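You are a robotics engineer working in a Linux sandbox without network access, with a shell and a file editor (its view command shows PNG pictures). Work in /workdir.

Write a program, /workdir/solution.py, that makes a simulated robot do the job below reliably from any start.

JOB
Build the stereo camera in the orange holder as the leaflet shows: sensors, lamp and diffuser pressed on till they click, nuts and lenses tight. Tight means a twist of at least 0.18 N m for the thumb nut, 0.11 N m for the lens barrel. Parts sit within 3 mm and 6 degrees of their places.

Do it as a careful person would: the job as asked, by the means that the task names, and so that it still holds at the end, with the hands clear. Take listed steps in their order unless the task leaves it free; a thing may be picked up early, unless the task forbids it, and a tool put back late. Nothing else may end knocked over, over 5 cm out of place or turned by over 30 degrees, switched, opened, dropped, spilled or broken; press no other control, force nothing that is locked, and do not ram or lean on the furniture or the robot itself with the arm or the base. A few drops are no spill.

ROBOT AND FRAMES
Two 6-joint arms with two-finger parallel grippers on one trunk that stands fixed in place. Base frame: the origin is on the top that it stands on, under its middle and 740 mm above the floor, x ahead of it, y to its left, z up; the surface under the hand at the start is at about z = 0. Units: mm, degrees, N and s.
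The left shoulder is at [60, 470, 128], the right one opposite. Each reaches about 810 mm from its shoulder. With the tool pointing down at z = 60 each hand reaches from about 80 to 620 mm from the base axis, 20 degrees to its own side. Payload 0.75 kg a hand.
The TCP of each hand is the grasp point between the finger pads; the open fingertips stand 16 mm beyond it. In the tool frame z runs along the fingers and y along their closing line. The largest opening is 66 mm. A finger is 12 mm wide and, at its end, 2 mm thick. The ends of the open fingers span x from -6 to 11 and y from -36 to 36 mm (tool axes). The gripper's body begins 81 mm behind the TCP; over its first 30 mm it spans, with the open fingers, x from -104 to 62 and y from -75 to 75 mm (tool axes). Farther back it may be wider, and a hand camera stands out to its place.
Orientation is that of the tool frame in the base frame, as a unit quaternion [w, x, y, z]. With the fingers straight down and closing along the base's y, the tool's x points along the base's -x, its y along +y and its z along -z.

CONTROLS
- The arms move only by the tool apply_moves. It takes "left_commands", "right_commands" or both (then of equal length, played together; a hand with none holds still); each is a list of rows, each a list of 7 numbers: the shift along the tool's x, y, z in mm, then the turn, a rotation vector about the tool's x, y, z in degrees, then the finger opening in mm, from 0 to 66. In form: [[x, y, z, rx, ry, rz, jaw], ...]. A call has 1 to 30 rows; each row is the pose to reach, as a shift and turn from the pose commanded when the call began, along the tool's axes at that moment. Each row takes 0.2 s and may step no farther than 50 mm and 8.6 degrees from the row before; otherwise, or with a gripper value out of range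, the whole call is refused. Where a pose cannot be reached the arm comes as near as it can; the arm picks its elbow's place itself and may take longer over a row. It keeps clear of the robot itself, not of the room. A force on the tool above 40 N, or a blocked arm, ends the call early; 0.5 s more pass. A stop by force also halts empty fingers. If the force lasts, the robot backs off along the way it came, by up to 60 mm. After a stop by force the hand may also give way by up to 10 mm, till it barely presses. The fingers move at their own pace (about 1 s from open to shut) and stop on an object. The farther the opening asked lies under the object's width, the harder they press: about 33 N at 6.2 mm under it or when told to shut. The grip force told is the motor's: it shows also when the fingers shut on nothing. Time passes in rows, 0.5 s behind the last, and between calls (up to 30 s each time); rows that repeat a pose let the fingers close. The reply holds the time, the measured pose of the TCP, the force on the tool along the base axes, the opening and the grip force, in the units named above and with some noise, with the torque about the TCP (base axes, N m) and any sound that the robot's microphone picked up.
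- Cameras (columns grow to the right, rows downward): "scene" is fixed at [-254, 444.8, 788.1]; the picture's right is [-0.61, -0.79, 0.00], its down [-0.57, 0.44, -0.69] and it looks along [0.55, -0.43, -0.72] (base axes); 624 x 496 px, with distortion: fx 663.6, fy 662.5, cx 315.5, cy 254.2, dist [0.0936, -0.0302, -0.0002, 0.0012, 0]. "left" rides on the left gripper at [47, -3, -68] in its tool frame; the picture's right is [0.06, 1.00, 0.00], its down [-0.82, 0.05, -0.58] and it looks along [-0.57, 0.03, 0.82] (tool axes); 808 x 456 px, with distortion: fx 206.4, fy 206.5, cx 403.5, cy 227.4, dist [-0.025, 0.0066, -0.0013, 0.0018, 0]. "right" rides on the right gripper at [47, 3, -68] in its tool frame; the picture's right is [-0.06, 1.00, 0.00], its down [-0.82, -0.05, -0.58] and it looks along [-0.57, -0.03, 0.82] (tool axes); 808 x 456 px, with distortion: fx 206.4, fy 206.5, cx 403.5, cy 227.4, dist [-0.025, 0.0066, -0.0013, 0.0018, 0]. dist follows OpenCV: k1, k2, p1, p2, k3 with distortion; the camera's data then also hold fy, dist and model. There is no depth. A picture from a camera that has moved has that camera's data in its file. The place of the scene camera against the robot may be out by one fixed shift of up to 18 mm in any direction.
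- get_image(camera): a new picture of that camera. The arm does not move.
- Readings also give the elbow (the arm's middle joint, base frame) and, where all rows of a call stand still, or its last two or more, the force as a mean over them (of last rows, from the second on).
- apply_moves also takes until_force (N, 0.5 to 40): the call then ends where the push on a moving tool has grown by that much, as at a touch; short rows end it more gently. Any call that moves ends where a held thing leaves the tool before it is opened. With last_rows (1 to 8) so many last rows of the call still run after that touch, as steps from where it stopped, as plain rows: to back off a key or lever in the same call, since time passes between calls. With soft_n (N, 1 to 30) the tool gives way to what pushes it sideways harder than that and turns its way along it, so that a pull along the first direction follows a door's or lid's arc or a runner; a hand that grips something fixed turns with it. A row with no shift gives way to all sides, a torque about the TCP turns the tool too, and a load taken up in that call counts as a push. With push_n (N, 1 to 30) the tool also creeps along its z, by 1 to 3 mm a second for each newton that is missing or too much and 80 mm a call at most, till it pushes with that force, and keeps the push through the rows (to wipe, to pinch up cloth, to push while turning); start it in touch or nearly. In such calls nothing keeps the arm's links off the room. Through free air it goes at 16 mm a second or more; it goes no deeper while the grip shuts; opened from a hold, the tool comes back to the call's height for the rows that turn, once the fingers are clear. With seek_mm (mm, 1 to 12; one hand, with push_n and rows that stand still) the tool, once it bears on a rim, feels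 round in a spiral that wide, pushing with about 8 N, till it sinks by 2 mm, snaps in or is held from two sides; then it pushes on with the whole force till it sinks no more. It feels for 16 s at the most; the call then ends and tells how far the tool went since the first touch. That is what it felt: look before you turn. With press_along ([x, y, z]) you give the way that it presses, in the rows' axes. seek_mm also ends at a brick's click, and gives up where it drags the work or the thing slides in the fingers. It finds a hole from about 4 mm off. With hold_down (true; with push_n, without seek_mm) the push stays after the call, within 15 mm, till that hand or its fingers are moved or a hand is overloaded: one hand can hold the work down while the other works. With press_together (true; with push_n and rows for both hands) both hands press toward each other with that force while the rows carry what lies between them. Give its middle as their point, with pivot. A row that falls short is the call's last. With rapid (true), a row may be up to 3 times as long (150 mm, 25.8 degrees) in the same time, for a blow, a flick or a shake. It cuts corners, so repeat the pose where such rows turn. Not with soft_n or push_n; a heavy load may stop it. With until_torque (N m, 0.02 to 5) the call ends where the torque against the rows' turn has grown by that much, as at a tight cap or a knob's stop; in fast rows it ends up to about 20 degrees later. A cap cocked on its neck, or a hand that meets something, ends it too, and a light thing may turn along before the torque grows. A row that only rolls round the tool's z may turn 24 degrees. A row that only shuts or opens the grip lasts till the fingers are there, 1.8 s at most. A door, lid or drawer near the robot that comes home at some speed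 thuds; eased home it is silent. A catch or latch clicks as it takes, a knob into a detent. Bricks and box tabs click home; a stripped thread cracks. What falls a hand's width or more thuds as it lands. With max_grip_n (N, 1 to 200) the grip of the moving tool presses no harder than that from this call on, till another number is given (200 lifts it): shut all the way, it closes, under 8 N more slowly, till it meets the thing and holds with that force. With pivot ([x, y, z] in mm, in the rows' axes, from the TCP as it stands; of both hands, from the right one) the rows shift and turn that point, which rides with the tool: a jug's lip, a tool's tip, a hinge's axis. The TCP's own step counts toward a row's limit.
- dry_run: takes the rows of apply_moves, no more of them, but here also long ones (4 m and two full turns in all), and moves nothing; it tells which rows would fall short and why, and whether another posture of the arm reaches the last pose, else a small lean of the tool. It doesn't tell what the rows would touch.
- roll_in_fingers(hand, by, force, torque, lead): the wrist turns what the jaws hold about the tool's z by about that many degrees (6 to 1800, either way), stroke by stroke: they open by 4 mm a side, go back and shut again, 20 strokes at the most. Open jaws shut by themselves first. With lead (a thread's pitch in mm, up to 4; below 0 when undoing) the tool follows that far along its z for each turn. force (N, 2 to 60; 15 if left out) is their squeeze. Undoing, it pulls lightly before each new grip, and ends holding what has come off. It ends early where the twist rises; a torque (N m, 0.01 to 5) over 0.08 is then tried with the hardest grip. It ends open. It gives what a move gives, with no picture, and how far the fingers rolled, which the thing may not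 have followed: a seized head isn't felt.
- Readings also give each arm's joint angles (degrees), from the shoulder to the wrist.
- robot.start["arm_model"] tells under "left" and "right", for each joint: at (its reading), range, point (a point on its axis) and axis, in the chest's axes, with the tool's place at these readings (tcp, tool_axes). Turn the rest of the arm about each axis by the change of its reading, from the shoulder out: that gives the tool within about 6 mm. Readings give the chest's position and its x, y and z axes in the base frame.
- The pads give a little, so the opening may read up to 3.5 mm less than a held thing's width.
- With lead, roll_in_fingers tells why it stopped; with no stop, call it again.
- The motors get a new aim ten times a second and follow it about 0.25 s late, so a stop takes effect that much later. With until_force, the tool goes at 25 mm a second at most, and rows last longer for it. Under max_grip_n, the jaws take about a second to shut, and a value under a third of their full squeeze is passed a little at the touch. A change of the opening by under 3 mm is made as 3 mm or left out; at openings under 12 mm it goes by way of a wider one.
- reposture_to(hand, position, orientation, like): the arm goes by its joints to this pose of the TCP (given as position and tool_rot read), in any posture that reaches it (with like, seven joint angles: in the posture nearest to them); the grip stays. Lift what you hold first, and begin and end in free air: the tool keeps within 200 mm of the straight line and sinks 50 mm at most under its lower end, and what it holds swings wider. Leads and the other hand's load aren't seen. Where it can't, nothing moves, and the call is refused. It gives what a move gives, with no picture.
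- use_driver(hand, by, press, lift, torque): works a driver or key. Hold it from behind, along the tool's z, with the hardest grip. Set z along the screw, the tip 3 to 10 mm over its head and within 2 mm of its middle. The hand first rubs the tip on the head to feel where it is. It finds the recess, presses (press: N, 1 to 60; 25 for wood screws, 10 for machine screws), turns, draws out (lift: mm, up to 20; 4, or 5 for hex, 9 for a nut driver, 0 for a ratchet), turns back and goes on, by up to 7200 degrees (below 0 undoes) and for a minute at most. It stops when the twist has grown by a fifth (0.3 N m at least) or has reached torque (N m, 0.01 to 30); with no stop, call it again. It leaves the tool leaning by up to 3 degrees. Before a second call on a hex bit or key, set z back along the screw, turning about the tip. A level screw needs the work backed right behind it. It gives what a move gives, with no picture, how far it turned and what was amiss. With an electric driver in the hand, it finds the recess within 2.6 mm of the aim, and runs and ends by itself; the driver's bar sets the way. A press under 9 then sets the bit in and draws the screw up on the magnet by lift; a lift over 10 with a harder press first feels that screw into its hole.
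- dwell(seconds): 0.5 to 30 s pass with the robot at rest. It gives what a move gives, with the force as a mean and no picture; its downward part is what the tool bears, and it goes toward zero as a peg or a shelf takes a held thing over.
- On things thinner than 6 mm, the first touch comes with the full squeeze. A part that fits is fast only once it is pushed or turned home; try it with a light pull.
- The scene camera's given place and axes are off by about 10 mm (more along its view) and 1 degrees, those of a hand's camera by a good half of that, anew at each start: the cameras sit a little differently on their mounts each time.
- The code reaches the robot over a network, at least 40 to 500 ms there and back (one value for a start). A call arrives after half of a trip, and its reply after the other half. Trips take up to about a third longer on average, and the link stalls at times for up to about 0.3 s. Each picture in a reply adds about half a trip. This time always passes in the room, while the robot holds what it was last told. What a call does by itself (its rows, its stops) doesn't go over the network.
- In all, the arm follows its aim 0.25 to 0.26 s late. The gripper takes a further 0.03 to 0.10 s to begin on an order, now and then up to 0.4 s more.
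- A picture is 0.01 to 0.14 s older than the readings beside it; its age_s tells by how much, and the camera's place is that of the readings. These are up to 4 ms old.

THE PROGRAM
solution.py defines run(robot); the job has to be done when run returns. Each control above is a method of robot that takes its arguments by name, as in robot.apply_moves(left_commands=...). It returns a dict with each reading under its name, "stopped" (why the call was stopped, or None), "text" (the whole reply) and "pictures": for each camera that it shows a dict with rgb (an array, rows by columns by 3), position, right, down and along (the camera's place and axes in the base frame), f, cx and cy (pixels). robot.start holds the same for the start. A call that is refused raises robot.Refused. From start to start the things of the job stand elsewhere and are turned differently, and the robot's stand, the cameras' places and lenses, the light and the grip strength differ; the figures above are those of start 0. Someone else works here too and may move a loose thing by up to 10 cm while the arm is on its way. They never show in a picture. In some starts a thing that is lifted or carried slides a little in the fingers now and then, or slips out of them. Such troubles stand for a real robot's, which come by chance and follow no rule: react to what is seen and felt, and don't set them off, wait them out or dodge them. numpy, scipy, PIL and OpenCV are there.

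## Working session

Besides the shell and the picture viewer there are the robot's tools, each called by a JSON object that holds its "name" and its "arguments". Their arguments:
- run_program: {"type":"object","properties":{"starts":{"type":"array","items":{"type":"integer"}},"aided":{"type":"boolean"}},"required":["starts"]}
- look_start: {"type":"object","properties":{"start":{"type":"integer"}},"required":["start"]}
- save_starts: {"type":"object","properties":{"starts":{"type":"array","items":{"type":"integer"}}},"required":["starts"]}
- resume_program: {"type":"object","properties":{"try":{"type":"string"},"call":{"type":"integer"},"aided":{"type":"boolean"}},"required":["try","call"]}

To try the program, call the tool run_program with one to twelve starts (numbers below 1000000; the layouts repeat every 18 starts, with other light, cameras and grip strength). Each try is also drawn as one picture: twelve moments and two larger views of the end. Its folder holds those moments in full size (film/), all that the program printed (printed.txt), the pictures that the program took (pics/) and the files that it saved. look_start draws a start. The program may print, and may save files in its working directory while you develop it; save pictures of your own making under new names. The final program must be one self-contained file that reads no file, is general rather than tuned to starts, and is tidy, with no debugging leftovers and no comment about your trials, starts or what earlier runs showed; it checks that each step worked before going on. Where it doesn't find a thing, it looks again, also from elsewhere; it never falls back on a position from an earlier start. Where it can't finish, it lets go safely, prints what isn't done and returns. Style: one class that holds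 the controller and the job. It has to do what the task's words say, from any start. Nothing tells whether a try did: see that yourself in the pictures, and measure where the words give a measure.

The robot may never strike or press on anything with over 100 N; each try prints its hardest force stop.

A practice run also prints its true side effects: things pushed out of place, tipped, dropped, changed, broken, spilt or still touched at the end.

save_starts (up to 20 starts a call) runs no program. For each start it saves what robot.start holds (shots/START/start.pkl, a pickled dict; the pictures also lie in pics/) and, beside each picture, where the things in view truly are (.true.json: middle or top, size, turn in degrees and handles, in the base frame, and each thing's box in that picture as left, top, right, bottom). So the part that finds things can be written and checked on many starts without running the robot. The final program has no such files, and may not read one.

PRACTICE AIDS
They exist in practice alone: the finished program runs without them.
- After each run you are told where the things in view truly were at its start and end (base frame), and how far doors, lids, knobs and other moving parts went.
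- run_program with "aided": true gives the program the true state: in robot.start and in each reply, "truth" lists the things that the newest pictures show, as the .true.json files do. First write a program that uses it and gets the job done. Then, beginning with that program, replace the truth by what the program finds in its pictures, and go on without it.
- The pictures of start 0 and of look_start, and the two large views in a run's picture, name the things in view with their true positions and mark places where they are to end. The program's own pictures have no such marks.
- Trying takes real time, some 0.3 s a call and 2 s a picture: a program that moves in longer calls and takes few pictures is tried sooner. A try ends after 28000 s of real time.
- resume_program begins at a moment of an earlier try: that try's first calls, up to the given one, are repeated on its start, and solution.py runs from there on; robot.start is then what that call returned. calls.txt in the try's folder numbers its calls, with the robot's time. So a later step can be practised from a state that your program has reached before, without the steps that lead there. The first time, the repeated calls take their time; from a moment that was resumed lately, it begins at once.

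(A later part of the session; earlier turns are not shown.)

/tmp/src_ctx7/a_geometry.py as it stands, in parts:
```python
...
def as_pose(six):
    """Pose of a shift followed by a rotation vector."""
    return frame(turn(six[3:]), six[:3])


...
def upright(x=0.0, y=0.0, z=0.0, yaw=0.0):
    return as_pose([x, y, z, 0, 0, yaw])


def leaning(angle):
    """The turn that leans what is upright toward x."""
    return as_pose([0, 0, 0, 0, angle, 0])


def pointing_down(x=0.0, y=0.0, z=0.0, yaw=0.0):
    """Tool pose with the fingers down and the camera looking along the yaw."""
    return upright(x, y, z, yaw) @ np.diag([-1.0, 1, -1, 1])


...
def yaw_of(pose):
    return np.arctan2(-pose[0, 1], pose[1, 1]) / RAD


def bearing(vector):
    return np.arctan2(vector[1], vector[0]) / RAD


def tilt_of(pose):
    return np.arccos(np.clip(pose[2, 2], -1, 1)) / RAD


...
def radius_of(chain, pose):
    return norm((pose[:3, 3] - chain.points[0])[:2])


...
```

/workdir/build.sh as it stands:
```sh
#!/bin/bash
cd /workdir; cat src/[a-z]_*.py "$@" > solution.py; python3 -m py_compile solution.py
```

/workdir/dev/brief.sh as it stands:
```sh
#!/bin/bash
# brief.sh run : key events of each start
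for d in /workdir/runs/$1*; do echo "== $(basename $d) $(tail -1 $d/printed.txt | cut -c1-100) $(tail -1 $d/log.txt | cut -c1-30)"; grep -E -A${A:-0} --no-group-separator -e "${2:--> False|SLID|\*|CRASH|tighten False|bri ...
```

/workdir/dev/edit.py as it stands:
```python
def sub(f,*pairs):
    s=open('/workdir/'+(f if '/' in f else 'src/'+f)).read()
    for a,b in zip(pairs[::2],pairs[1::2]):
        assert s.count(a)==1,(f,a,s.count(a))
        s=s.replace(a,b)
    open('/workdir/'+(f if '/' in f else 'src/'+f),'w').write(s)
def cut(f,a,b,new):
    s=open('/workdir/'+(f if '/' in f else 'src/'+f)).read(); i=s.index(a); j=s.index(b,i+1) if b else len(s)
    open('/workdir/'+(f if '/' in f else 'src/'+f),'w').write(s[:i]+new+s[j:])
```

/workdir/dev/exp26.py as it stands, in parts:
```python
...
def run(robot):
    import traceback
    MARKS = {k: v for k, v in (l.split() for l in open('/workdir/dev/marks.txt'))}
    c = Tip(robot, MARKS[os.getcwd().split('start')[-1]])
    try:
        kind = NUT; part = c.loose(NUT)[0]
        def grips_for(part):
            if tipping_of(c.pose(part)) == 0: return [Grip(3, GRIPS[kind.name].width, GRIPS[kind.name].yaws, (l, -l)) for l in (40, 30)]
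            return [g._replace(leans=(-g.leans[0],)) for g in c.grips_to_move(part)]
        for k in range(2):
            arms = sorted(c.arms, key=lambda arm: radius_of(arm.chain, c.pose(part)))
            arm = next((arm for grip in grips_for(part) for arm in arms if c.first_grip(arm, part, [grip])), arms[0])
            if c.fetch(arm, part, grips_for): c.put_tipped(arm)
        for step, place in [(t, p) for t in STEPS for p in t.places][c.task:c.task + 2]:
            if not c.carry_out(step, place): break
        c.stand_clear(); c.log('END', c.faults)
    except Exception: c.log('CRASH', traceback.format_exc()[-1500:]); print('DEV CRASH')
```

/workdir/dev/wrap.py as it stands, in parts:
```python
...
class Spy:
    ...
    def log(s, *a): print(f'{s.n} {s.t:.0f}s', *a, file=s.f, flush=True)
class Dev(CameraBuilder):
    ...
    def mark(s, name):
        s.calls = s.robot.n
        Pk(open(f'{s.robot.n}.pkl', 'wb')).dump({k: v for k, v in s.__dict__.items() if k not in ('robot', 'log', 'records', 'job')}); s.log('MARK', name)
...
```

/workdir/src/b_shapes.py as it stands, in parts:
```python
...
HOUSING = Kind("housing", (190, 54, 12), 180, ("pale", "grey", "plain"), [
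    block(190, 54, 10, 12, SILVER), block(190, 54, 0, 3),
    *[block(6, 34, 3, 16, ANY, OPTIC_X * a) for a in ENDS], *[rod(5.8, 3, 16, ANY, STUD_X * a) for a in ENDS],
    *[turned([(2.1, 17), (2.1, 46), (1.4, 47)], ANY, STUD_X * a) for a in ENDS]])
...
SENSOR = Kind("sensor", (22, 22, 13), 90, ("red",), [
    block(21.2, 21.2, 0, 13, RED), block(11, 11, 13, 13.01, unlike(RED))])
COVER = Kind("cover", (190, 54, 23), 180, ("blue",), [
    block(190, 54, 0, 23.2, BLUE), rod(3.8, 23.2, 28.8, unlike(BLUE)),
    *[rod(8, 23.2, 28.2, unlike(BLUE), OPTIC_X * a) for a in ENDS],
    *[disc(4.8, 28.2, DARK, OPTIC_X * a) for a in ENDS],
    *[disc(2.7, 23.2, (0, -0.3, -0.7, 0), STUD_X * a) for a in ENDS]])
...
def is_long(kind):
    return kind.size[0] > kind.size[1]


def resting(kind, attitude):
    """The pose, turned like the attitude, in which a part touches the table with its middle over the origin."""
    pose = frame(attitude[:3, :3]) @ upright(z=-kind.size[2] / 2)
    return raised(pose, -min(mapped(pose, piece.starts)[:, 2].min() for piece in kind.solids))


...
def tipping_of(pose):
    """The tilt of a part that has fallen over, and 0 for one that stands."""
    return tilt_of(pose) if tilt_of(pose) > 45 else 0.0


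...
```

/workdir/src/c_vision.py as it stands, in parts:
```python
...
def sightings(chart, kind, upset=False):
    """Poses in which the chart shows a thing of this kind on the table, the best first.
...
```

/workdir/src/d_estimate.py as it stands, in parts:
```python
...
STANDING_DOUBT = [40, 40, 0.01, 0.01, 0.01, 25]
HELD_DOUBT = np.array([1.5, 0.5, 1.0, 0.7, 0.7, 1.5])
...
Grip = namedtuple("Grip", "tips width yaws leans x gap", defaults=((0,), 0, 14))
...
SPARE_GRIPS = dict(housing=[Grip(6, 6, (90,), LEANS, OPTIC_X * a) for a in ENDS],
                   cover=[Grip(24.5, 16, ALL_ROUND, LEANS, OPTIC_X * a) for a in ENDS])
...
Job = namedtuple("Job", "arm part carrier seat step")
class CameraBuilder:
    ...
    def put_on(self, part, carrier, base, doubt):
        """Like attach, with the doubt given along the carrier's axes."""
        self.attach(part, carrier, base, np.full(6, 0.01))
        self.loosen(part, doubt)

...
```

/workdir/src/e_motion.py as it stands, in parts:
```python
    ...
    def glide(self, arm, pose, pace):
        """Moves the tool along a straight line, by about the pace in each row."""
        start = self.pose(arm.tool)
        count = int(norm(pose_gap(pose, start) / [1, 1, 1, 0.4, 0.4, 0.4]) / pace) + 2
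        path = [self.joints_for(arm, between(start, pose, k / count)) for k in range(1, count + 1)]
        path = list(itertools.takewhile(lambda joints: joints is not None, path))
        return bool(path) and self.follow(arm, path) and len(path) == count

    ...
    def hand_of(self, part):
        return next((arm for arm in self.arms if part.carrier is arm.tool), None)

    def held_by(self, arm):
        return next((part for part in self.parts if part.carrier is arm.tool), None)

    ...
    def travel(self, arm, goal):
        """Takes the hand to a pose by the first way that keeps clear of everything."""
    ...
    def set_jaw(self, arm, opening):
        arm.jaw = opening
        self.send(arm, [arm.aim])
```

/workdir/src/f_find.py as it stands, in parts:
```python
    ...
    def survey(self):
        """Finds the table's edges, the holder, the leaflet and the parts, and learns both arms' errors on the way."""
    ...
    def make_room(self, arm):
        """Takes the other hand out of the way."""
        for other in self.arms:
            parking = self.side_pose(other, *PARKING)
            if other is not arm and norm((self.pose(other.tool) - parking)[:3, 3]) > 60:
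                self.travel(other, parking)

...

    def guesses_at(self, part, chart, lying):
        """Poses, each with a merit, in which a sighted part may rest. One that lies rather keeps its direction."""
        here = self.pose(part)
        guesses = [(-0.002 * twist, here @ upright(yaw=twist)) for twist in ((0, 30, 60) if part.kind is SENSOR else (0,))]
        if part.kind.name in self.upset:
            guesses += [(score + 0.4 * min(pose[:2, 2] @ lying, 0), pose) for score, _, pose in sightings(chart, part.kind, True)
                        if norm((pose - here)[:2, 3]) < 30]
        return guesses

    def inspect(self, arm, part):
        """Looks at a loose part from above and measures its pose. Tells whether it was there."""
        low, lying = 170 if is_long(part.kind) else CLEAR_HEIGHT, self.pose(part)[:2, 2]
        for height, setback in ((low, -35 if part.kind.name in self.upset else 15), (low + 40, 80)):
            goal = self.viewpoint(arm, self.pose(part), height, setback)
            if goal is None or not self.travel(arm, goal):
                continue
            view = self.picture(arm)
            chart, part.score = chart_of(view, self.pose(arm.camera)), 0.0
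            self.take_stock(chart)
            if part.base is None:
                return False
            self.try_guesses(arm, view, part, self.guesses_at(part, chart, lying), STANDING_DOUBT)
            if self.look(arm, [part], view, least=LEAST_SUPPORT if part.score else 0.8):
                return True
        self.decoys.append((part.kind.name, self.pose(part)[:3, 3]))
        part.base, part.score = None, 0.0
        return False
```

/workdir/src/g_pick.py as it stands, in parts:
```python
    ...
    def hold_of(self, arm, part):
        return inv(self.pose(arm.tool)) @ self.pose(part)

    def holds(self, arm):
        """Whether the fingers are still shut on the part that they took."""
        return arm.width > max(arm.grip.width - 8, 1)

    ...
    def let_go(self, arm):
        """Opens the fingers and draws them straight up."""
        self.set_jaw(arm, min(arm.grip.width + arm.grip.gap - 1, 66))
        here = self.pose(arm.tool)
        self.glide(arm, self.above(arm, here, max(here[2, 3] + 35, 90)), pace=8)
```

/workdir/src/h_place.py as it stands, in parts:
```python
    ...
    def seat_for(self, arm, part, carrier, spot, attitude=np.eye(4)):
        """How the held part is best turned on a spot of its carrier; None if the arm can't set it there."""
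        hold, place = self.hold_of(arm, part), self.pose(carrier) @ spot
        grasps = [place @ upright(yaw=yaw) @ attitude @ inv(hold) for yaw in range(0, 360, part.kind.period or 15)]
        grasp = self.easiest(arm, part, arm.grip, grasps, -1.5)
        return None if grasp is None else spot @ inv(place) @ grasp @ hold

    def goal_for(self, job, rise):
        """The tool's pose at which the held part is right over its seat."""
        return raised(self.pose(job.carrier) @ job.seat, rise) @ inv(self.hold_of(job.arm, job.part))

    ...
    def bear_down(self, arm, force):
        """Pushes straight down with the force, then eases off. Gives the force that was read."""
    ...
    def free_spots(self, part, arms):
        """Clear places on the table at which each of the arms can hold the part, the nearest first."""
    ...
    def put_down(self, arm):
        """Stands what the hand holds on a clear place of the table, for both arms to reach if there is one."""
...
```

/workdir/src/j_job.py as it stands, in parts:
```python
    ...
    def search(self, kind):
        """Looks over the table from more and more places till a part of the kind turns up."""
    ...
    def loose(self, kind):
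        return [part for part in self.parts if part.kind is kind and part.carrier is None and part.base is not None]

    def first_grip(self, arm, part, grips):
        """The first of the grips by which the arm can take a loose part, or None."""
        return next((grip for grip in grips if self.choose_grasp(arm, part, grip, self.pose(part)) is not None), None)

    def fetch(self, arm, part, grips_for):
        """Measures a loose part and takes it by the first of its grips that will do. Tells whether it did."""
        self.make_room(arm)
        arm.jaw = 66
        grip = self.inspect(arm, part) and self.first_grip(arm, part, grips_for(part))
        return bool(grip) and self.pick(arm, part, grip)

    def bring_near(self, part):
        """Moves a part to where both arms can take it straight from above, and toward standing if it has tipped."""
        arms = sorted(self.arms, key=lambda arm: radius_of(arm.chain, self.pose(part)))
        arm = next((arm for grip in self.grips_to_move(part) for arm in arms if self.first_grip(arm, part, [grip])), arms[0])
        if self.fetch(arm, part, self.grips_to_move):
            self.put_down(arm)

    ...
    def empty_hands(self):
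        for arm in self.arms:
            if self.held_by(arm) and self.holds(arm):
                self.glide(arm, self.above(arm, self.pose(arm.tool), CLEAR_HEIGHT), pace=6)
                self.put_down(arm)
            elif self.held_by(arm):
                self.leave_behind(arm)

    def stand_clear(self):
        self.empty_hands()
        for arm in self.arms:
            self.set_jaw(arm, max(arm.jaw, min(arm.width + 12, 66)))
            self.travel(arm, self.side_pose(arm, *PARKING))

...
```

{"name": "run_program", "arguments": {"starts": [72,73,74,75,78,83], "aided": true}}

```text
start 72: the program ran to its end; ended at 178 s after 70 calls; force stops 0; side effects: none; picture: runs/039_start72/film.png
truly, at the start (base frame, mm): camera housing middle [132.0, 188.0, 24.0], turned -130.0 degrees; camera board middle [311.0, 212.0, 8.0], turned -56.0 degrees; camera cover middle [376.0, -246.0, 15.0], turned -85.0 degrees; image sensor middle [412.0, 130.0, 7.0], turned 37.0 degrees; thumb nut middle [227.0, -75.0, 6.0], turned -1.0 degrees; lens barrel middle [178.0, -365.0, 14.0], turned 51.0 degrees; image sensor middle [462.0, 266.0, 7.0], turned 33.0 degrees; thumb nut middle [227.0, -468.0, 6.0], turned -120.0 degrees; lens barrel middle [415.0, -78.0, 14.0], turned -175.0 degrees; fill lamp middle [462.0, -1.0, 11.0], turned 164.0 degrees; lamp diffuser middle [206.0, -128.0, 8.0], turned -179.0 degrees; camera leaflet middle [589.0, -20.0, 133.0], turned -90.0 degrees
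truly, at the end (base frame, mm): camera housing middle [182.0, -1.0, 24.0], turned -120.0 degrees; camera board middle [311.0, 212.0, 8.0], turned -56.0 degrees; camera cover middle [152.0, 76.0, 15.0], turned -121.0 degrees; image sensor middle [412.0, 130.0, 7.0], turned 37.0 degrees; thumb nut middle [227.0, -75.0, 6.0], turned -1.0 degrees; lens barrel middle [178.0, -365.0, 14.0], turned 51.0 degrees; image sensor middle [462.0, 266.0, 7.0], turned 33.0 degrees; thumb nut middle [227.0, -468.0, 6.0], turned -120.0 degrees; lens barrel middle [415.0, -78.0, 14.0], turned -175.0 degrees; fill lamp middle [462.0, -1.0, 11.0], turned 164.0 degrees; lamp diffuser middle [206.0, -128.0, 8.0], turned -179.0 degrees

start 73: the program ran to its end; ended at 135 s after 57 calls; force stops 0; side effects: none; picture: runs/039_start73/film.png
truly, at the start (base frame, mm): camera housing middle [47.0, 264.0, 24.0], turned -12.0 degrees; camera board middle [339.0, 405.0, 8.0], turned -62.0 degrees; camera cover middle [477.0, -189.0, 15.0], turned 112.0 degrees; image sensor middle [510.0, 521.0, 7.0], turned 117.0 degrees; thumb nut middle [275.0, 280.0, 6.0], turned 168.0 degrees; lens barrel middle [259.0, -265.0, 14.0], turned -164.0 degrees; image sensor middle [277.0, 192.0, 7.0], turned -141.0 degrees; thumb nut middle [247.0, 87.0, 6.0], turned -35.0 degrees; lens barrel middle [155.0, 132.0, 14.0], turned -11.0 degrees; fill lamp middle [237.0, -108.0, 11.0], turned -178.0 degrees; lamp diffuser middle [229.0, -26.0, 8.0], turned 26.0 degrees; camera leaflet middle [534.0, 234.0, 133.0], turned -94.0 degrees
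truly, at the end (base frame, mm): camera housing middle [150.0, -17.0, 24.0], turned -93.0 degrees; camera board middle [339.0, 405.0, 8.0], turned -62.0 degrees; camera cover middle [207.0, -208.0, 15.0], turned -150.0 degrees; image sensor middle [510.0, 521.0, 7.0], turned 117.0 degrees; thumb nut middle [275.0, 280.0, 6.0], turned 168.0 degrees; lens barrel middle [259.0, -265.0, 14.0], turned -164.0 degrees; image sensor middle [277.0, 192.0, 7.0], turned -141.0 degrees; thumb nut middle [247.0, 87.0, 6.0], turned -35.0 degrees; lens barrel middle [155.0, 132.0, 14.0], turned -11.0 degrees; fill lamp middle [237.0, -108.0, 11.0], turned -178.0 degrees; lamp diffuser middle [229.0, -26.0, 8.0], turned 26.0 degrees; camera leaflet middle [534.0, 234.0, 133.0], turned -94.0 degrees

start 74: the program ran to its end; ended at 118 s after 55 calls; force stops 0; side effects: none; picture: runs/039_start74/film.png
truly, at the start (base frame, mm): camera housing middle [101.0, 276.0, 24.0], turned -92.0 degrees; camera board middle [448.0, 355.0, 8.0], turned 4.0 degrees; camera cover middle [403.0, -389.0, 15.0], turned 142.0 degrees; image sensor middle [259.0, 91.0, 7.0], turned -145.0 degrees; lens barrel middle [172.0, -97.0, 14.0], turned -87.0 degrees; image sensor middle [374.0, 163.0, 7.0], turned 77.0 degrees; thumb nut middle [165.0, -152.0, 6.0], turned -119.0 degrees; lens barrel middle [251.0, 12.0, 14.0], turned 91.0 degrees; fill lamp middle [378.0, -214.0, 11.0], turned -160.0 degrees; lamp diffuser middle [268.0, -323.0, 8.0], turned -180.0 degrees; camera leaflet middle [571.0, -40.0, 133.0], turned -90.0 degrees
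truly, at the end (base frame, mm): camera housing middle [169.0, 1.0, 24.0], turned -63.0 degrees; camera board middle [448.0, 355.0, 8.0], turned 4.0 degrees; camera cover middle [267.0, -253.0, 15.0], turned 150.0 degrees; image sensor middle [259.0, 91.0, 7.0], turned -145.0 degrees; thumb nut middle [130.0, -203.0, 6.0], turned 159.0 degrees; lens barrel middle [168.0, -99.0, 14.0], turned -86.0 degrees; image sensor middle [374.0, 163.0, 7.0], turned 77.0 degrees; thumb nut middle [165.0, -152.0, 6.0], turned -119.0 degrees; lens barrel middle [251.0, 12.0, 14.0], turned 91.0 degrees; fill lamp middle [378.0, -214.0, 11.0], turned -160.0 degrees; lamp diffuser middle [268.0, -323.0, 8.0], turned -180.0 degrees

start 75: the program ran to its end; ended at 131 s after 52 calls; force stops 0; side effects: none; picture: runs/039_start75/film.png
truly, at the start (base frame, mm): camera housing middle [200.0, 130.0, 24.0], turned 120.0 degrees; camera board middle [407.0, 347.0, 8.0], turned 76.0 degrees; camera cover middle [568.0, -343.0, 15.0], turned 161.0 degrees; image sensor middle [309.0, -12.0, 7.0], turned -111.0 degrees; thumb nut middle [195.0, -48.0, 6.0], turned 89.0 degrees; lens barrel middle [390.0, -172.0, 14.0], turned 3.0 degrees; image sensor middle [557.0, 274.0, 7.0], turned -71.0 degrees; thumb nut middle [332.0, -137.0, 6.0], turned -129.0 degrees; lens barrel middle [155.0, -314.0, 14.0], turned -89.0 degrees; fill lamp middle [315.0, -404.0, 11.0], turned 146.0 degrees; lamp diffuser middle [361.0, -287.0, 8.0], turned 33.0 degrees; camera leaflet middle [639.0, -20.0, 133.0], turned -90.0 degrees
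truly, at the end (base frame, mm): camera housing middle [15.0, 90.0, 24.0], turned 167.0 degrees; camera board middle [407.0, 347.0, 8.0], turned 76.0 degrees; camera cover middle [182.0, 4.0, 15.0], turned -150.0 degrees; image sensor middle [309.0, -12.0, 7.0], turned -111.0 degrees; thumb nut middle [195.0, -48.0, 6.0], turned 89.0 degrees; lens barrel middle [390.0, -172.0, 14.0], turned 3.0 degrees; image sensor middle [557.0, 274.0, 7.0], turned -71.0 degrees; thumb nut middle [332.0, -137.0, 6.0], turned -129.0 degrees; lens barrel middle [155.0, -314.0, 14.0], turned -89.0 degrees; fill lamp middle [315.0, -404.0, 11.0], turned 146.0 degrees; lamp diffuser middle [361.0, -287.0, 8.0], turned 33.0 degrees

start 78: the program ran to its end; ended at 157 s after 53 calls; force stops 0; side effects: none; picture: runs/039_start78/film.png
truly, at the start (base frame, mm): camera housing middle [96.0, 197.0, 24.0], turned 67.0 degrees; camera board middle [312.0, 215.0, 8.0], turned -123.0 degrees; camera cover middle [497.0, -325.0, 15.0], turned 175.0 degrees; image sensor middle [504.0, 268.0, 7.0], turned -157.0 degrees; thumb nut middle [423.0, 8.0, 6.0], turned -178.0 degrees; lens barrel middle [237.0, -223.0, 14.0], turned 4.0 degrees; image sensor middle [529.0, 357.0, 7.0], turned -120.0 degrees; thumb nut middle [300.0, -338.0, 6.0], turned -153.0 degrees; lens barrel middle [445.0, -398.0, 14.0], turned -80.0 degrees; fill lamp middle [275.0, -129.0, 11.0], turned 85.0 degrees; lamp diffuser middle [271.0, -172.0, 8.0], turned 3.0 degrees; camera leaflet middle [570.0, -8.0, 133.0], turned -91.0 degrees
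truly, at the end (base frame, mm): camera housing middle [172.0, -2.0, 24.0], turned 120.0 degrees; camera board middle [312.0, 215.0, 8.0], turned -123.0 degrees; camera cover middle [217.0, 50.0, 15.0], turned -60.0 degrees; image sensor middle [504.0, 268.0, 7.0], turned -157.0 degrees; thumb nut middle [423.0, 8.0, 6.0], turned -178.0 degrees; lens barrel middle [237.0, -223.0, 14.0], turned 4.0 degrees; image sensor middle [529.0, 357.0, 7.0], turned -120.0 degrees; thumb nut middle [300.0, -338.0, 6.0], turned -153.0 degrees; lens barrel middle [445.0, -398.0, 14.0], turned -80.0 degrees; fill lamp middle [275.0, -129.0, 11.0], turned 85.0 degrees; lamp diffuser middle [271.0, -172.0, 8.0], turned 3.0 degrees

start 83: the program ran to its end; ended at 206 s after 92 calls; force stops 0; side effects: none; picture: runs/039_start83/film.png
truly, at the start (base frame, mm): camera housing middle [83.0, 328.0, 24.0], turned -173.0 degrees; camera board middle [260.0, 427.0, 8.0], turned 112.0 degrees; camera cover middle [391.0, -185.0, 15.0], turned -157.0 degrees; image sensor middle [375.0, 469.0, 7.0], turned -152.0 degrees; thumb nut middle [239.0, -272.0, 6.0], turned 71.0 degrees; lens barrel middle [174.0, -226.0, 14.0], turned 133.0 degrees; image sensor middle [150.0, 159.0, 7.0], turned -44.0 degrees; thumb nut middle [267.0, -29.0, 6.0], turned 50.0 degrees; lens barrel middle [140.0, 63.0, 14.0], turned 34.0 degrees; fill lamp middle [4.0, -150.0, 11.0], turned -120.0 degrees; lamp diffuser middle [155.0, -8.0, 8.0], turned -169.0 degrees; camera leaflet middle [464.0, 134.0, 133.0], turned -93.0 degrees
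truly, at the end (base frame, mm): camera housing middle [166.0, -89.0, 24.0], turned -30.0 degrees; camera board middle [260.0, 427.0, 8.0], turned 112.0 degrees; camera cover middle [313.0, -300.0, 15.0], turned 60.0 degrees; image sensor middle [375.0, 469.0, 7.0], turned -152.0 degrees; thumb nut middle [239.0, -272.0, 6.0], turned 71.0 degrees; lens barrel middle [174.0, -226.0, 14.0], turned 133.0 degrees; image sensor middle [150.0, 159.0, 7.0], turned -44.0 degrees; thumb nut middle [267.0, -29.0, 6.0], turned 50.0 degrees; lens barrel middle [140.0, 63.0, 14.0], turned 34.0 degrees; fill lamp middle [4.0, -150.0, 11.0], turned -120.0 degrees; lamp diffuser middle [155.0, -8.0, 8.0], turned -169.0 degrees; camera leaflet middle [464.0, 134.0, 133.0], turned -93.0 degrees
```

```bash
cd /workdir; N=40 W=170 dev/brief.sh 039 'TABLE|SEEN|MARK|LOST|STANDS|NO DROP|CRASH|\*|pick|put_down'
```

```text
== 039_start72  70 177s END
14 31s TABLE (array([-104.17, -663.86]), array([683.69, 622.84]))
17 42s SEEN housing 0 to -159 [129. 189.] sup 0.91 true [(0, [132.0, 188.0, 24.0], -130.0)]
22 54s pick l housing [ 2.2  0.  19.2 -0.  -0.1  0. ] grip54/1 -> True F[ 0.  2. -4.] w53.7 g29.6
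28 71s MARK dropped housing
32 82s SEEN housing 127 to -94 [178.  14.] sup 0.89 true [(0, [180.0, -3.0, 24.0], 176.0)]
34 86s SEEN housing 0 to 156 [178.  -2.] sup 0.8 true [(0, [180.0, -3.0, 24.0], 176.0)]
40 102s pick l housing [ -2.8   0.   20.1   0.1  -0.  180. ] grip54/9 -> True F[ 1. -6. -2.] w53.5 g30.5
47 119s put_down l -> None F[ 1. -2. -0.] w65.9 g0.1
49 121s SEEN housing 0 to -100 [180.  -1.] sup 0.84 true [(0, [182.0, -1.0, 24.0], -120.0)]
49 121s STANDS after 1
52 132s SEEN cover 0 to 150 [ 375. -244.] sup 0.91 true [(0, [376.0, -246.0, 15.0], -85.0)]
58 147s pick r cover [ 3.1 -0.  22.5 -0.   0.1 -0. ] grip54/1 -> True F[ 3.  1. -1.] w53.5 g30.1
63 159s MARK dropped cover
66 168s SEEN cover 0 to 93 [149.  77.] sup 0.96 true [(0, [152.0, 76.0, 15.0], -121.0)]
66 168s STANDS after 0
== 039_start73  57 135s END
14 32s TABLE (array([ -84.25, -518.11]), array([693.07, 774.27]))
17 44s SEEN housing 0 to 120 [ 53. 263.] sup 0.87 true [(0, [47.0, 264.0, 24.0], -12.0)]
27 62s pick l housing [ -2.1   0.   19.3   0.   -0.  180. ] grip54/1 -> True F[ 0. -2. -1.] w53.6 g31.5
31 75s    * apply_moves  {'left hand out of reach, approached as far as the arm can': 'row 2 (row 2: joint 2, 5 at its end (1 is at the shoulder); short by 17.0 mm and 0.
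32 76s MARK dropped housing
36 88s SEEN housing 0 to -84 [154. -18.] sup 0.92 true [(0, [150.0, -17.0, 24.0], -93.0)]
36 88s STANDS after 0
38 93s SEEN cover 0 to 124 [ 482. -191.] sup 0.84 true [(0, [477.0, -189.0, 15.0], 112.0)]
44 108s pick r cover [ -2.8   0.   21.9  -0.   -0.  180. ] grip54/1 -> True F[-6. -5. -5.] w53.3 g32.4
44 108s NO DROP
51 126s put_down r -> None F[-1. -3. -4.] w65.9 g0.0
51 126s MARK dropped cover
53 128s SEEN cover 0 to 36 [ 211. -210.] sup 0.98 true [(0, [207.0, -208.0, 15.0], -150.0)]
53 128s STANDS after 0
== 039_start74  55 118s END
14 28s TABLE (array([ -84.3 , -675.76]), array([693.72, 620.22]))
17 38s SEEN housing 0 to 39 [105. 273.] sup 0.84 true [(0, [101.0, 276.0, 24.0], -92.0)]
22 51s pick l housing [ -3.7   0.   19.4  -0.1   0.  180. ] grip54/1 -> True F[-1.  0. -4.] w53.8 g33.6
27 62s MARK dropped housing
29 66s SEEN housing 0 to 128 [171.  -3.] sup 0.87 true [(0, [169.0, 1.0, 24.0], -63.0)]
29 66s STANDS after 0
32 74s SEEN cover 0 to 155 [ 405. -393.] sup 1.0 true [(0, [403.0, -389.0, 15.0], 142.0)]
42 93s pick r cover [ -2.3   0.   21.5  -0.   -0.  180. ] grip54/1 -> True F[ 0.  0. -3.] w53.4 g32.7
42 93s NO DROP
49 109s put_down r -> None F[-4. -3. -4.] w66.0 g0.0
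49 109s MARK dropped cover
51 111s SEEN cover 0 to -27 [ 271. -256.] sup 1.0 true [(0, [267.0, -253.0, 15.0], 150.0)]
51 111s STANDS after 0
== 039_start75  52 131s END
14 30s TABLE (array([ -59.91, -664.44]), array([736.63, 626.04]))
17 40s SEEN housing 0 to -159 [202. 131.] sup 0.91 true [(0, [200.0, 130.0, 24.0], 120.0)]
22 53s pick l housing [ -3.4   0.   19.5   0.1  -0.  180. ] grip54/1 -> True F[ 0.  0. -4.] w53.7 g32.3
28 70s MARK dropped housing
31 80s SEEN not housing true [(0, [15.0, 90.0, 24.0], 167.0)]
31 80s LOST
34 89s SEEN cover 0 to 149 [ 570. -344.] sup 0.99 true [(0, [568.0, -343.0, 15.0], 161.0)]
39 99s pick r cover [ -3.    0.   21.9  -0.   -0.  180. ] grip54/1 -> True F[ 1.  0. -3.] w53.4 g32.5
45 114s MARK dropped cover
48 122s SEEN cover 0 to 29 [185.   6.] sup 0.88 true [(0, [182.0, 4.0, 15.0], -150.0)]
48 122s STANDS after 0
== 039_start78  53 157s END
14 35s TABLE (array([ -87.62, -673.71]), array([683.98, 618.71]))
17 47s SEEN housing 0 to 141 [ 91. 192.] sup 0.89 true [(0, [96.0, 197.0, 24.0], 67.0)]
22 63s pick l housing [ -3.9   0.   19.8   0.    0.  180. ] grip54/1 -> True F[ 1. -4. -1.] w53.5 g30.0
27 76s MARK dropped housing
30 87s SEEN housing 0 to -78 [170.  -5.] sup 0.89 true [(0, [173.0, -1.0, 24.0], 120.0)]
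30 87s STANDS after 0
32 94s SEEN cover 0 to -1 [ 495. -330.] sup 1.0 true [(0, [497.0, -325.0, 15.0], 175.0)]
38 108s pick r cover [ -3.6   0.   23.3   0.   -0.  180. ] grip54/1 -> True F[ 7.  2. -1.] w53.5 g29.8
38 108s NO DROP
46 135s put_down r -> None F[ 2. 12.  2.] w66.1 g0.1
46 135s MARK dropped cover
49 146s SEEN cover 0 to 124 [213.  49.] sup 0.83 true [(0, [217.0, 50.0, 15.0], -60.0)]
49 146s STANDS after 0
== 039_start83  92 206s END
30 62s TABLE (array([-209.68, -519.3 ]), array([580.95, 773.17]))
33 73s SEEN housing 0 to 82 [ 80. 327.] sup 0.89 true [(0, [83.0, 328.0, 24.0], -173.0)]
40 87s pick l housing [-36.  -10.5  20.8  23.6  23.6 -87.7] grip6/9 -> True F[-0.  1. -5.] w5.5 g27.3
48 110s put_down l -> None F[-3.  3. -1.] w19.4 g0.1
50 113s SEEN housing 0 to 114 [165. -89.] sup 0.9 true [(0, [168.0, -88.0, 24.0], -30.0)]
56 127s pick l housing [ -3.    0.   19.7  -0.1   0.  180. ] grip54/1 -> True F[-3. 12. -5.] w53.6 g26.8
56 127s NO DROP
63 140s put_down l -> None F[  3. -15.   2.] w65.8 g0.1
63 140s MARK dropped housing
66 150s SEEN housing 0 to 135 [166. -90.] sup 0.84 true [(0, [166.0, -89.0, 24.0], -30.0)]
66 150s STANDS after 0
68 154s SEEN cover 0 to 24 [ 393. -187.] sup 0.97 true [(0, [391.0, -185.0, 15.0], -157.0)]
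78 177s pick r cover [ -2.7  -0.   22.6  -0.1   0.  180. ] grip54/1 -> True F[ 3.  3. -1.] w53.4 g26.6
78 177s NO DROP
86 197s put_down r -> None F[ 1. -0. -0.] w65.5 g0.1
86 197s MARK dropped cover
88 199s SEEN cover 0 to 59 [ 315. -301.] sup 0.98 true [(0, [313.0, -300.0, 15.0], 60.0)]
88 199s STANDS after 0
```

```bash
cd /workdir; head -32 runs/039_start83/log.txt | cut -c1-120; echo; head -14 runs/038_start83/log.txt | cut -c1-120; for s in 72 73 74 75 78; do grep -c fit <(sed '/survey/q' runs/039_start$s/log.txt) <(sed '/survey/q' runs/038_start$s/log.txt) -h | tr '\n' ' '; echo; done
```

```text
2 6s travel l [ 50. 240. 250.] gap [-1.2  0.5  0.2  0.   0.  -0.1] -> True 
5 11s travel r [  50. -240.  250.] gap [ 0.3 -0.  -1.3 -0.3  0.1 -0.1] -> True 
7 16s travel l [250. 230. 250.] gap [-1.3 -1.1  0.6  0.  -0.  -0.1] -> True 
8 16s   fit l 1.00 d [-1.2  3.7  0.6  1.1  0.4  0. ] hold:1.00
9 21s travel r [ 250. -230.  250.] gap [ 0.5  0.1  0.3  0.  -0.1 -0.2] -> True 
11 25s travel l [432. 300. 230.] gap [ 0.6  0.9 -0.7  0.  -0.1  0.3] -> True 
13 29s travel r [ 432. -300.  230.] gap [-0.  -1.3  0.  -0.1 -0.1 -0.1] -> True 
15 33s travel l [439. 440. 210.] gap [ 1.6 -0.7  0.7 -0.   0.1  0. ] -> True 
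17 36s travel r [ 439. -440.  210.] gap [-0.9 -0.2  0.3  0.1 -0.  -0.1] -> True 
19 40s travel l [270. 450. 210.] gap [-1.  -0.3 -2.1 -0.1  0.2  0.1] -> True 
20 40s   fit l 0.81 d [ 0.1 -2.1  0.3 -0.7  0.5  0.9] hold:0.81
21 43s travel r [ 270. -450.  210.] gap [-0.2 -1.5  1.4 -0.  -0.1 -0.1] -> True 
23 49s travel l [300.  90. 210.] gap [ 2.5 -1.6 -0.  -0.2 -0.1  0. ] -> True 
24 49s   fit l 1.00 d [ 0.6 -0.2 -0.5  0.  -0.   0.1] hold:1.00
25 53s travel r [300. -90. 210.] gap [-1.2  0.7 -0.1 -0.  -0.2  0.3] -> True 
27 59s travel l [170. 120. 210.] gap [ 1.4 -1.  -0.9  0.2 -0.1 -0. ] -> True 
28 59s   fit l 1.00 d [-0.5  1.  -0.1  0.  -0.1  0.1] hold:1.00
29 62s travel r [ 170. -120.  210.] gap [ 1.1 -0.7 -1.3 -0.2  0.1  0. ] -> True 
30 62s   fit r 0.94 d [-4.1  0.5  0.5 -0.1 -0.9  3.8] hold:0.94
30 62s survey  -> True 
30 62s TABLE (array([-209.68, -519.3 ]), array([580.95, 773.17]))
31 70s travel r [ 230. -400.  190.] gap [ 0.8 -1.3 -0.2 -0.1  0.2  0.2] -> True 
32 73s travel l [ 76. 344. 170.] gap [ 0.6  1.6 -0.5 -0.  -0.1 -0.3] -> True 
33 73s   fit l 0.89 d [ 0.   0.3 -0.5  0.1 -0.   0. ] hold:0.89 hous:0.89
33 73s inspect l housing [ 79.6 327.    0.   -0.    0.    6.9] -> True 
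33 73s SEEN housing 0 to 82 [ 80. 327.] sup 0.89 true [(0, [83.0, 328.0, 24.0], -173.0)]
34 77s travel l [ 45. 312.  45.] gap [-0.4  0.3  0.   0.2 -0.1  0.2] -> True 
35 77s   fit l 0.82 d [ 0.  -0.7 -0.4 -0.   0.   0. ] hous:0.82
40 87s pick l housing [-36.  -10.5  20.8  23.6  23.6 -87.7] grip6/9 -> True F[-0.  1. -5.] w5.5 g27.3
42 100s travel l [201. -99.  56.] gap [ 0.7 -1.7  3.4 -0.8 -0.   0.1] -> True 
43 100s   fit l 0.84 d [-0.1 -0.5 -0.4 -0.1  0.   0. ] hold:0.97 hous:0.82
46 105s bear_down l 4 -> 14.0 F[ 2. -8.  2.] w5.5 g27.4

2 4s travel l [440. 300. 230.] gap [-2.1  1.   0.5 -0.1 -0.   0.2] -> True 
5 8s travel r [ 440. -300.  230.] gap [-0.8  1.7  0.6  0.2  0.2  0. ] -> True 
7 12s travel l [250. 230. 250.] gap [-0.2  0.3 -0.5  0.1 -0.   0.1] -> True 
8 12s   fit l 1.00 d [-1.6  3.   0.3  1.   0.5  0. ] hold:1.00
9 16s travel r [ 250. -230.  250.] gap [ 0.7  1.4  0.5 -0.2 -0.1 -0.2] -> True 
11 20s travel l [ 50. 240. 250.] gap [ 1.1 -0.4  0.2 -0.1 -0.2  0. ] -> True 
13 24s travel r [  50. -240.  250.] gap [-0.9 -0.3 -0.9  0.1  0.2 -0. ] -> True 
15 31s travel l [470. 440. 210.] gap [-0.1  0.5 -0.8 -0.3  0.1 -0.2] -> True 
17 38s travel r [ 470. -440.  210.] gap [ 1.  -0.7 -2.2 -0.1 -0.2 -0.1] -> True 
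19 41s travel l [270. 450. 210.] gap [-0.9 -1.  -1.5  0.1  0.1  0.1] -> True 
20 41s   fit l 0.79 d [ 0.1 -1.3  0.6 -0.4  0.4  1. ] hold:0.79
21 45s travel r [ 270. -450.  210.] gap [-1.5 -2.1  0.2  0.2 -0.1 -0.2] -> True 
23 49s travel l [300.  90. 210.] gap [ 1.9 -1.9  0.2 -0.2 -0.1 -0.2] -> True 
24 49s   fit l 1.00 d [-0.1 -0.7 -0.4  0.   0.1  1.1] hold:1.00
4 4 
4 4 
2 3 
3 3 
2 3 
```

```bash
cd /workdir/dev; cat > /tmp/e4.py <<'E'
import sys; sys.path.insert(0,'/workdir/dev')
from edit import *
cut('f_find.py','''    def guesses_at(''','''    def inspect(''','''    def guesses_at(self, part, chart, toward):
        """Poses, each with a merit, in which a sighted part may rest.

        One that lies rather keeps the way it points toward. A long one has little to show when it lies, so
        it is rather taken to stand.
        """
        here = self.pose(part)
        guesses = [(-0.002 * twist, here @ upright(yaw=twist)) for twist in ((0, 30, 60) if part.kind is SENSOR else (0,))]
        if part.kind.name in self.upset:
            guesses += [(score + 0.4 * min(pose[:2, 2] @ toward, 0) - 0.3 * (is_long(part.kind) and tipping_of(pose) > 0), pose)
                        for score, _, pose in sightings(chart, part.kind, True) if norm((pose - here)[:2, 3]) < 30]
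        return guesses

''')
sub('f_find.py','low, lying = 170','low, toward = 170','self.guesses_at(part, chart, lying)','self.guesses_at(part, chart, toward)')
E
python3 /tmp/e4.py; cat > exp27.py <<'E'
class Tip(Dev):
    wrong = False
    def put_tipped(s, arm):
        part = s.held_by(arm)
        attitude = max((pointing_down() @ leaning(lean) @ s.hold_of(arm, part) for lean in range(-48, 49)), key=tilt_of)
        attitude = upright(yaw=-yaw_of(attitude @ upright(yaw=-90)) - 90) @ resting(part.kind, attitude)
        for spot in itertools.chain(s.free_spots(part, s.arms), s.free_spots(part, [arm])):
            job = Job(arm, part, None, s.seat_for(arm, part, None, spot, attitude), None)
            if job.seat is not None and s.travel(arm, s.goal_for(job, 35)) or not s.holds(arm): break
        else: s.log('NO DROP'); return s.put_down(arm)
        s.glide(arm, s.goal_for(job, -1.5), pace=4); s.bear_down(arm, 3)
        s.set_jaw(arm, arm.grip.width + 13); s.glide(arm, s.pose(arm.tool) @ upright(z=-45), pace=5)
        s.put_on(part, None, spot, STANDING_DOUBT); s.upset.add(part.kind.name); s.let_go(arm)
    def push_over(s, arm, part, spot):
        if s.wrong:
            s.wrong = False; s.put_on(part, arm.tool, s.hold_of(arm, part) @ as_pose([0, 0, 0, 180, 0, 0]), HELD_DOUBT); s.log('WRONG way')
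            spot = upright(*s.pose(part)[:2, 3], 0, yaw_of(spot))
        Dev.push_over(s, arm, part, spot)
    def inspect(s, arm, part):
        r = Dev.inspect(s, arm, part)
        t = [t for t in s.robot.truth if part.kind.name in t['name']]
        if r: p = s.pose(part); s.log('SEEN', part.kind.name, round(tilt_of(p)), 'to', round(bearing(p[:2, 2])), p[:2, 3].round(), 'sup', round(part.support, 2), 'true', [(k['tilt'], k['centre'], k['yaw']) for k in t])
        else: s.log('SEEN not', part.kind.name, 'true', [(k['tilt'], k['centre'], k['yaw']) for k in t])
        return r
def run(robot):
    import traceback
    c = Tip(robot)
    try:
        c.survey(); c.log('TABLE', c.table)
        start = int(os.getcwd().split('start')[-1])
        for kind in (HOUSING, COVER):
            c.search(kind); part = c.loose(kind)[0]
            grips_for = lambda part: [Grip(6 if kind is HOUSING else 23, g.width, (90,), (l, -l), g.x) for l in (42, 36) for g in SPARE_GRIPS[kind.name]]
            for k in range(3):
                arm = next((a for a in c.arms if c.first_grip(a, part, grips_for(part))), None)
                if arm and c.fetch(arm, part, grips_for): break
                if not arm: c.bring_near(part)
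            if not c.hand_of(part): continue
            c.put_tipped(arm); c.mark('dropped ' + kind.name); c.wrong = kind is HOUSING
            for k in range(6):
                c.empty_hands()
                if part.base is None: c.search(kind)
                if part.base is None: c.log('LOST'); break
                if not tipping_of(c.pose(part)):
                    arm = min(c.arms, key=lambda arm: radius_of(arm.chain, c.pose(part))); c.make_room(arm); arm.jaw = 66
                    if c.inspect(arm, part) and not tipping_of(c.pose(part)): c.log('STANDS after', k); break
                if part.base is not None: c.bring_near(part)
        c.stand_clear(); c.log('END')
    except Exception: c.log('CRASH', traceback.format_exc()[-1500:]); print('DEV CRASH')
E
cd ..; ./build.sh dev/wrap.py dev/exp27.py
```

```text
(no output)
```

{"name": "run_program", "arguments": {"starts": [72,75,78,80], "aided": true}}

```text
start 72: the program ran to its end; ended at 371 s after 144 calls; force stops 0; side effects: none; picture: runs/040_start72/film.png
truly, at the start (base frame, mm): camera housing middle [132.0, 188.0, 24.0], turned -130.0 degrees; camera board middle [311.0, 212.0, 8.0], turned -56.0 degrees; camera cover middle [376.0, -246.0, 15.0], turned -85.0 degrees; image sensor middle [412.0, 130.0, 7.0], turned 37.0 degrees; thumb nut middle [227.0, -75.0, 6.0], turned -1.0 degrees; lens barrel middle [178.0, -365.0, 14.0], turned 51.0 degrees; image sensor middle [462.0, 266.0, 7.0], turned 33.0 degrees; thumb nut middle [227.0, -468.0, 6.0], turned -120.0 degrees; lens barrel middle [415.0, -78.0, 14.0], turned -175.0 degrees; fill lamp middle [462.0, -1.0, 11.0], turned 164.0 degrees; lamp diffuser middle [206.0, -128.0, 8.0], turned -179.0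 degrees; camera leaflet middle [589.0, -20.0, 133.0], turned -90.0 degrees
truly, at the end (base frame, mm): camera housing middle [182.0, 19.0, 27.0], turned 60.0 degrees; camera board middle [311.0, 212.0, 8.0], turned -56.0 degrees; camera cover middle [378.0, -246.0, 15.0], turned -84.0 degrees; image sensor middle [412.0, 130.0, 7.0], turned 37.0 degrees; thumb nut middle [227.0, -75.0, 6.0], turned -1.0 degrees; lens barrel middle [178.0, -365.0, 14.0], turned 51.0 degrees; image sensor middle [462.0, 266.0, 7.0], turned 33.0 degrees; thumb nut middle [227.0, -468.0, 6.0], turned -120.0 degrees; lens barrel middle [415.0, -78.0, 14.0], turned -175.0 degrees; fill lamp middle [462.0, -1.0, 11.0], turned 164.0 degrees; lamp diffuser middle [206.0, -128.0, 8.0], turned -179.0 degrees

start 75: the program ran to its end; ended at 365 s after 150 calls; force stops 0; side effects: none; picture: runs/040_start75/film.png
truly, at the start (base frame, mm): camera housing middle [200.0, 130.0, 24.0], turned 120.0 degrees; camera board middle [407.0, 347.0, 8.0], turned 76.0 degrees; camera cover middle [568.0, -343.0, 15.0], turned 161.0 degrees; image sensor middle [309.0, -12.0, 7.0], turned -111.0 degrees; thumb nut middle [195.0, -48.0, 6.0], turned 89.0 degrees; lens barrel middle [390.0, -172.0, 14.0], turned 3.0 degrees; image sensor middle [557.0, 274.0, 7.0], turned -71.0 degrees; thumb nut middle [332.0, -137.0, 6.0], turned -129.0 degrees; lens barrel middle [155.0, -314.0, 14.0], turned -89.0 degrees; fill lamp middle [315.0, -404.0, 11.0], turned 146.0 degrees; lamp diffuser middle [361.0, -287.0, 8.0], turned 33.0 degrees; camera leaflet middle [639.0, -20.0, 133.0], turned -90.0 degrees
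truly, at the end (base frame, mm): camera housing middle [151.0, 37.0, 27.0], turned -120.0 degrees; camera board middle [407.0, 347.0, 8.0], turned 76.0 degrees; camera cover middle [569.0, -341.0, 15.0], turned 161.0 degrees; image sensor middle [309.0, -12.0, 7.0], turned -111.0 degrees; thumb nut middle [195.0, -48.0, 6.0], turned 89.0 degrees; lens barrel middle [390.0, -172.0, 14.0], turned 3.0 degrees; image sensor middle [557.0, 274.0, 7.0], turned -71.0 degrees; thumb nut middle [332.0, -137.0, 6.0], turned -129.0 degrees; lens barrel middle [155.0, -314.0, 14.0], turned -89.0 degrees; fill lamp middle [315.0, -404.0, 11.0], turned 146.0 degrees; lamp diffuser middle [361.0, -287.0, 8.0], turned 33.0 degrees

start 78: the program ran to its end; ended at 311 s after 114 calls; force stops 0; side effects: none; picture: runs/040_start78/film.png
truly, at the start (base frame, mm): camera housing middle [96.0, 197.0, 24.0], turned 67.0 degrees; camera board middle [312.0, 215.0, 8.0], turned -123.0 degrees; camera cover middle [497.0, -325.0, 15.0], turned 175.0 degrees; image sensor middle [504.0, 268.0, 7.0], turned -157.0 degrees; thumb nut middle [423.0, 8.0, 6.0], turned -178.0 degrees; lens barrel middle [237.0, -223.0, 14.0], turned 4.0 degrees; image sensor middle [529.0, 357.0, 7.0], turned -120.0 degrees; thumb nut middle [300.0, -338.0, 6.0], turned -153.0 degrees; lens barrel middle [445.0, -398.0, 14.0], turned -80.0 degrees; fill lamp middle [275.0, -129.0, 11.0], turned 85.0 degrees; lamp diffuser middle [271.0, -172.0, 8.0], turned 3.0 degrees; camera leaflet middle [570.0, -8.0, 133.0], turned -91.0 degrees
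truly, at the end (base frame, mm): camera housing middle [241.0, -29.0, 20.0], turned 60.0 degrees; camera board middle [312.0, 215.0, 8.0], turned -123.0 degrees; camera cover middle [498.0, -323.0, 15.0], turned 176.0 degrees; image sensor middle [504.0, 268.0, 7.0], turned -157.0 degrees; thumb nut middle [423.0, 8.0, 6.0], turned -178.0 degrees; lens barrel middle [237.0, -223.0, 14.0], turned 4.0 degrees; image sensor middle [529.0, 357.0, 7.0], turned -120.0 degrees; thumb nut middle [300.0, -338.0, 6.0], turned -153.0 degrees; lens barrel middle [445.0, -398.0, 14.0], turned -80.0 degrees; fill lamp middle [275.0, -129.0, 11.0], turned 85.0 degrees; lamp diffuser middle [271.0, -172.0, 8.0], turned 3.0 degrees

start 80: the program ran to its end; ended at 264 s after 115 calls; force stops 0; side effects: none; picture: runs/040_start80/film.png
truly, at the start (base frame, mm): camera housing middle [186.0, 291.0, 24.0], turned -11.0 degrees; camera board middle [403.0, 432.0, 8.0], turned 8.0 degrees; camera cover middle [535.0, -363.0, 15.0], turned -63.0 degrees; image sensor middle [281.0, 202.0, 7.0], turned 30.0 degrees; thumb nut middle [437.0, -181.0, 6.0], turned -22.0 degrees; lens barrel middle [465.0, -23.0, 14.0], turned -139.0 degrees; image sensor middle [327.0, 70.0, 7.0], turned 141.0 degrees; thumb nut middle [333.0, -360.0, 6.0], turned 91.0 degrees; lens barrel middle [317.0, -157.0, 14.0], turned -80.0 degrees; fill lamp middle [335.0, -66.0, 11.0], turned 151.0 degrees; lamp diffuser middle [209.0, -177.0, 8.0], turned 106.0 degrees; camera leaflet middle [614.0, 7.0, 133.0], turned -86.0 degrees
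truly, at the end (base frame, mm): camera housing middle [249.0, -35.0, 16.0], turned -119.0 degrees; camera board middle [403.0, 432.0, 8.0], turned 8.0 degrees; camera cover middle [118.0, 84.0, 15.0], turned 34.0 degrees; image sensor middle [281.0, 202.0, 7.0], turned 30.0 degrees; thumb nut middle [437.0, -181.0, 6.0], turned -22.0 degrees; lens barrel middle [465.0, -23.0, 14.0], turned -139.0 degrees; image sensor middle [327.0, 70.0, 7.0], turned 141.0 degrees; thumb nut middle [333.0, -360.0, 6.0], turned 91.0 degrees; lens barrel middle [317.0, -157.0, 14.0], turned -80.0 degrees; fill lamp middle [335.0, -66.0, 11.0], turned 151.0 degrees; lamp diffuser middle [209.0, -177.0, 8.0], turned 106.0 degrees
```

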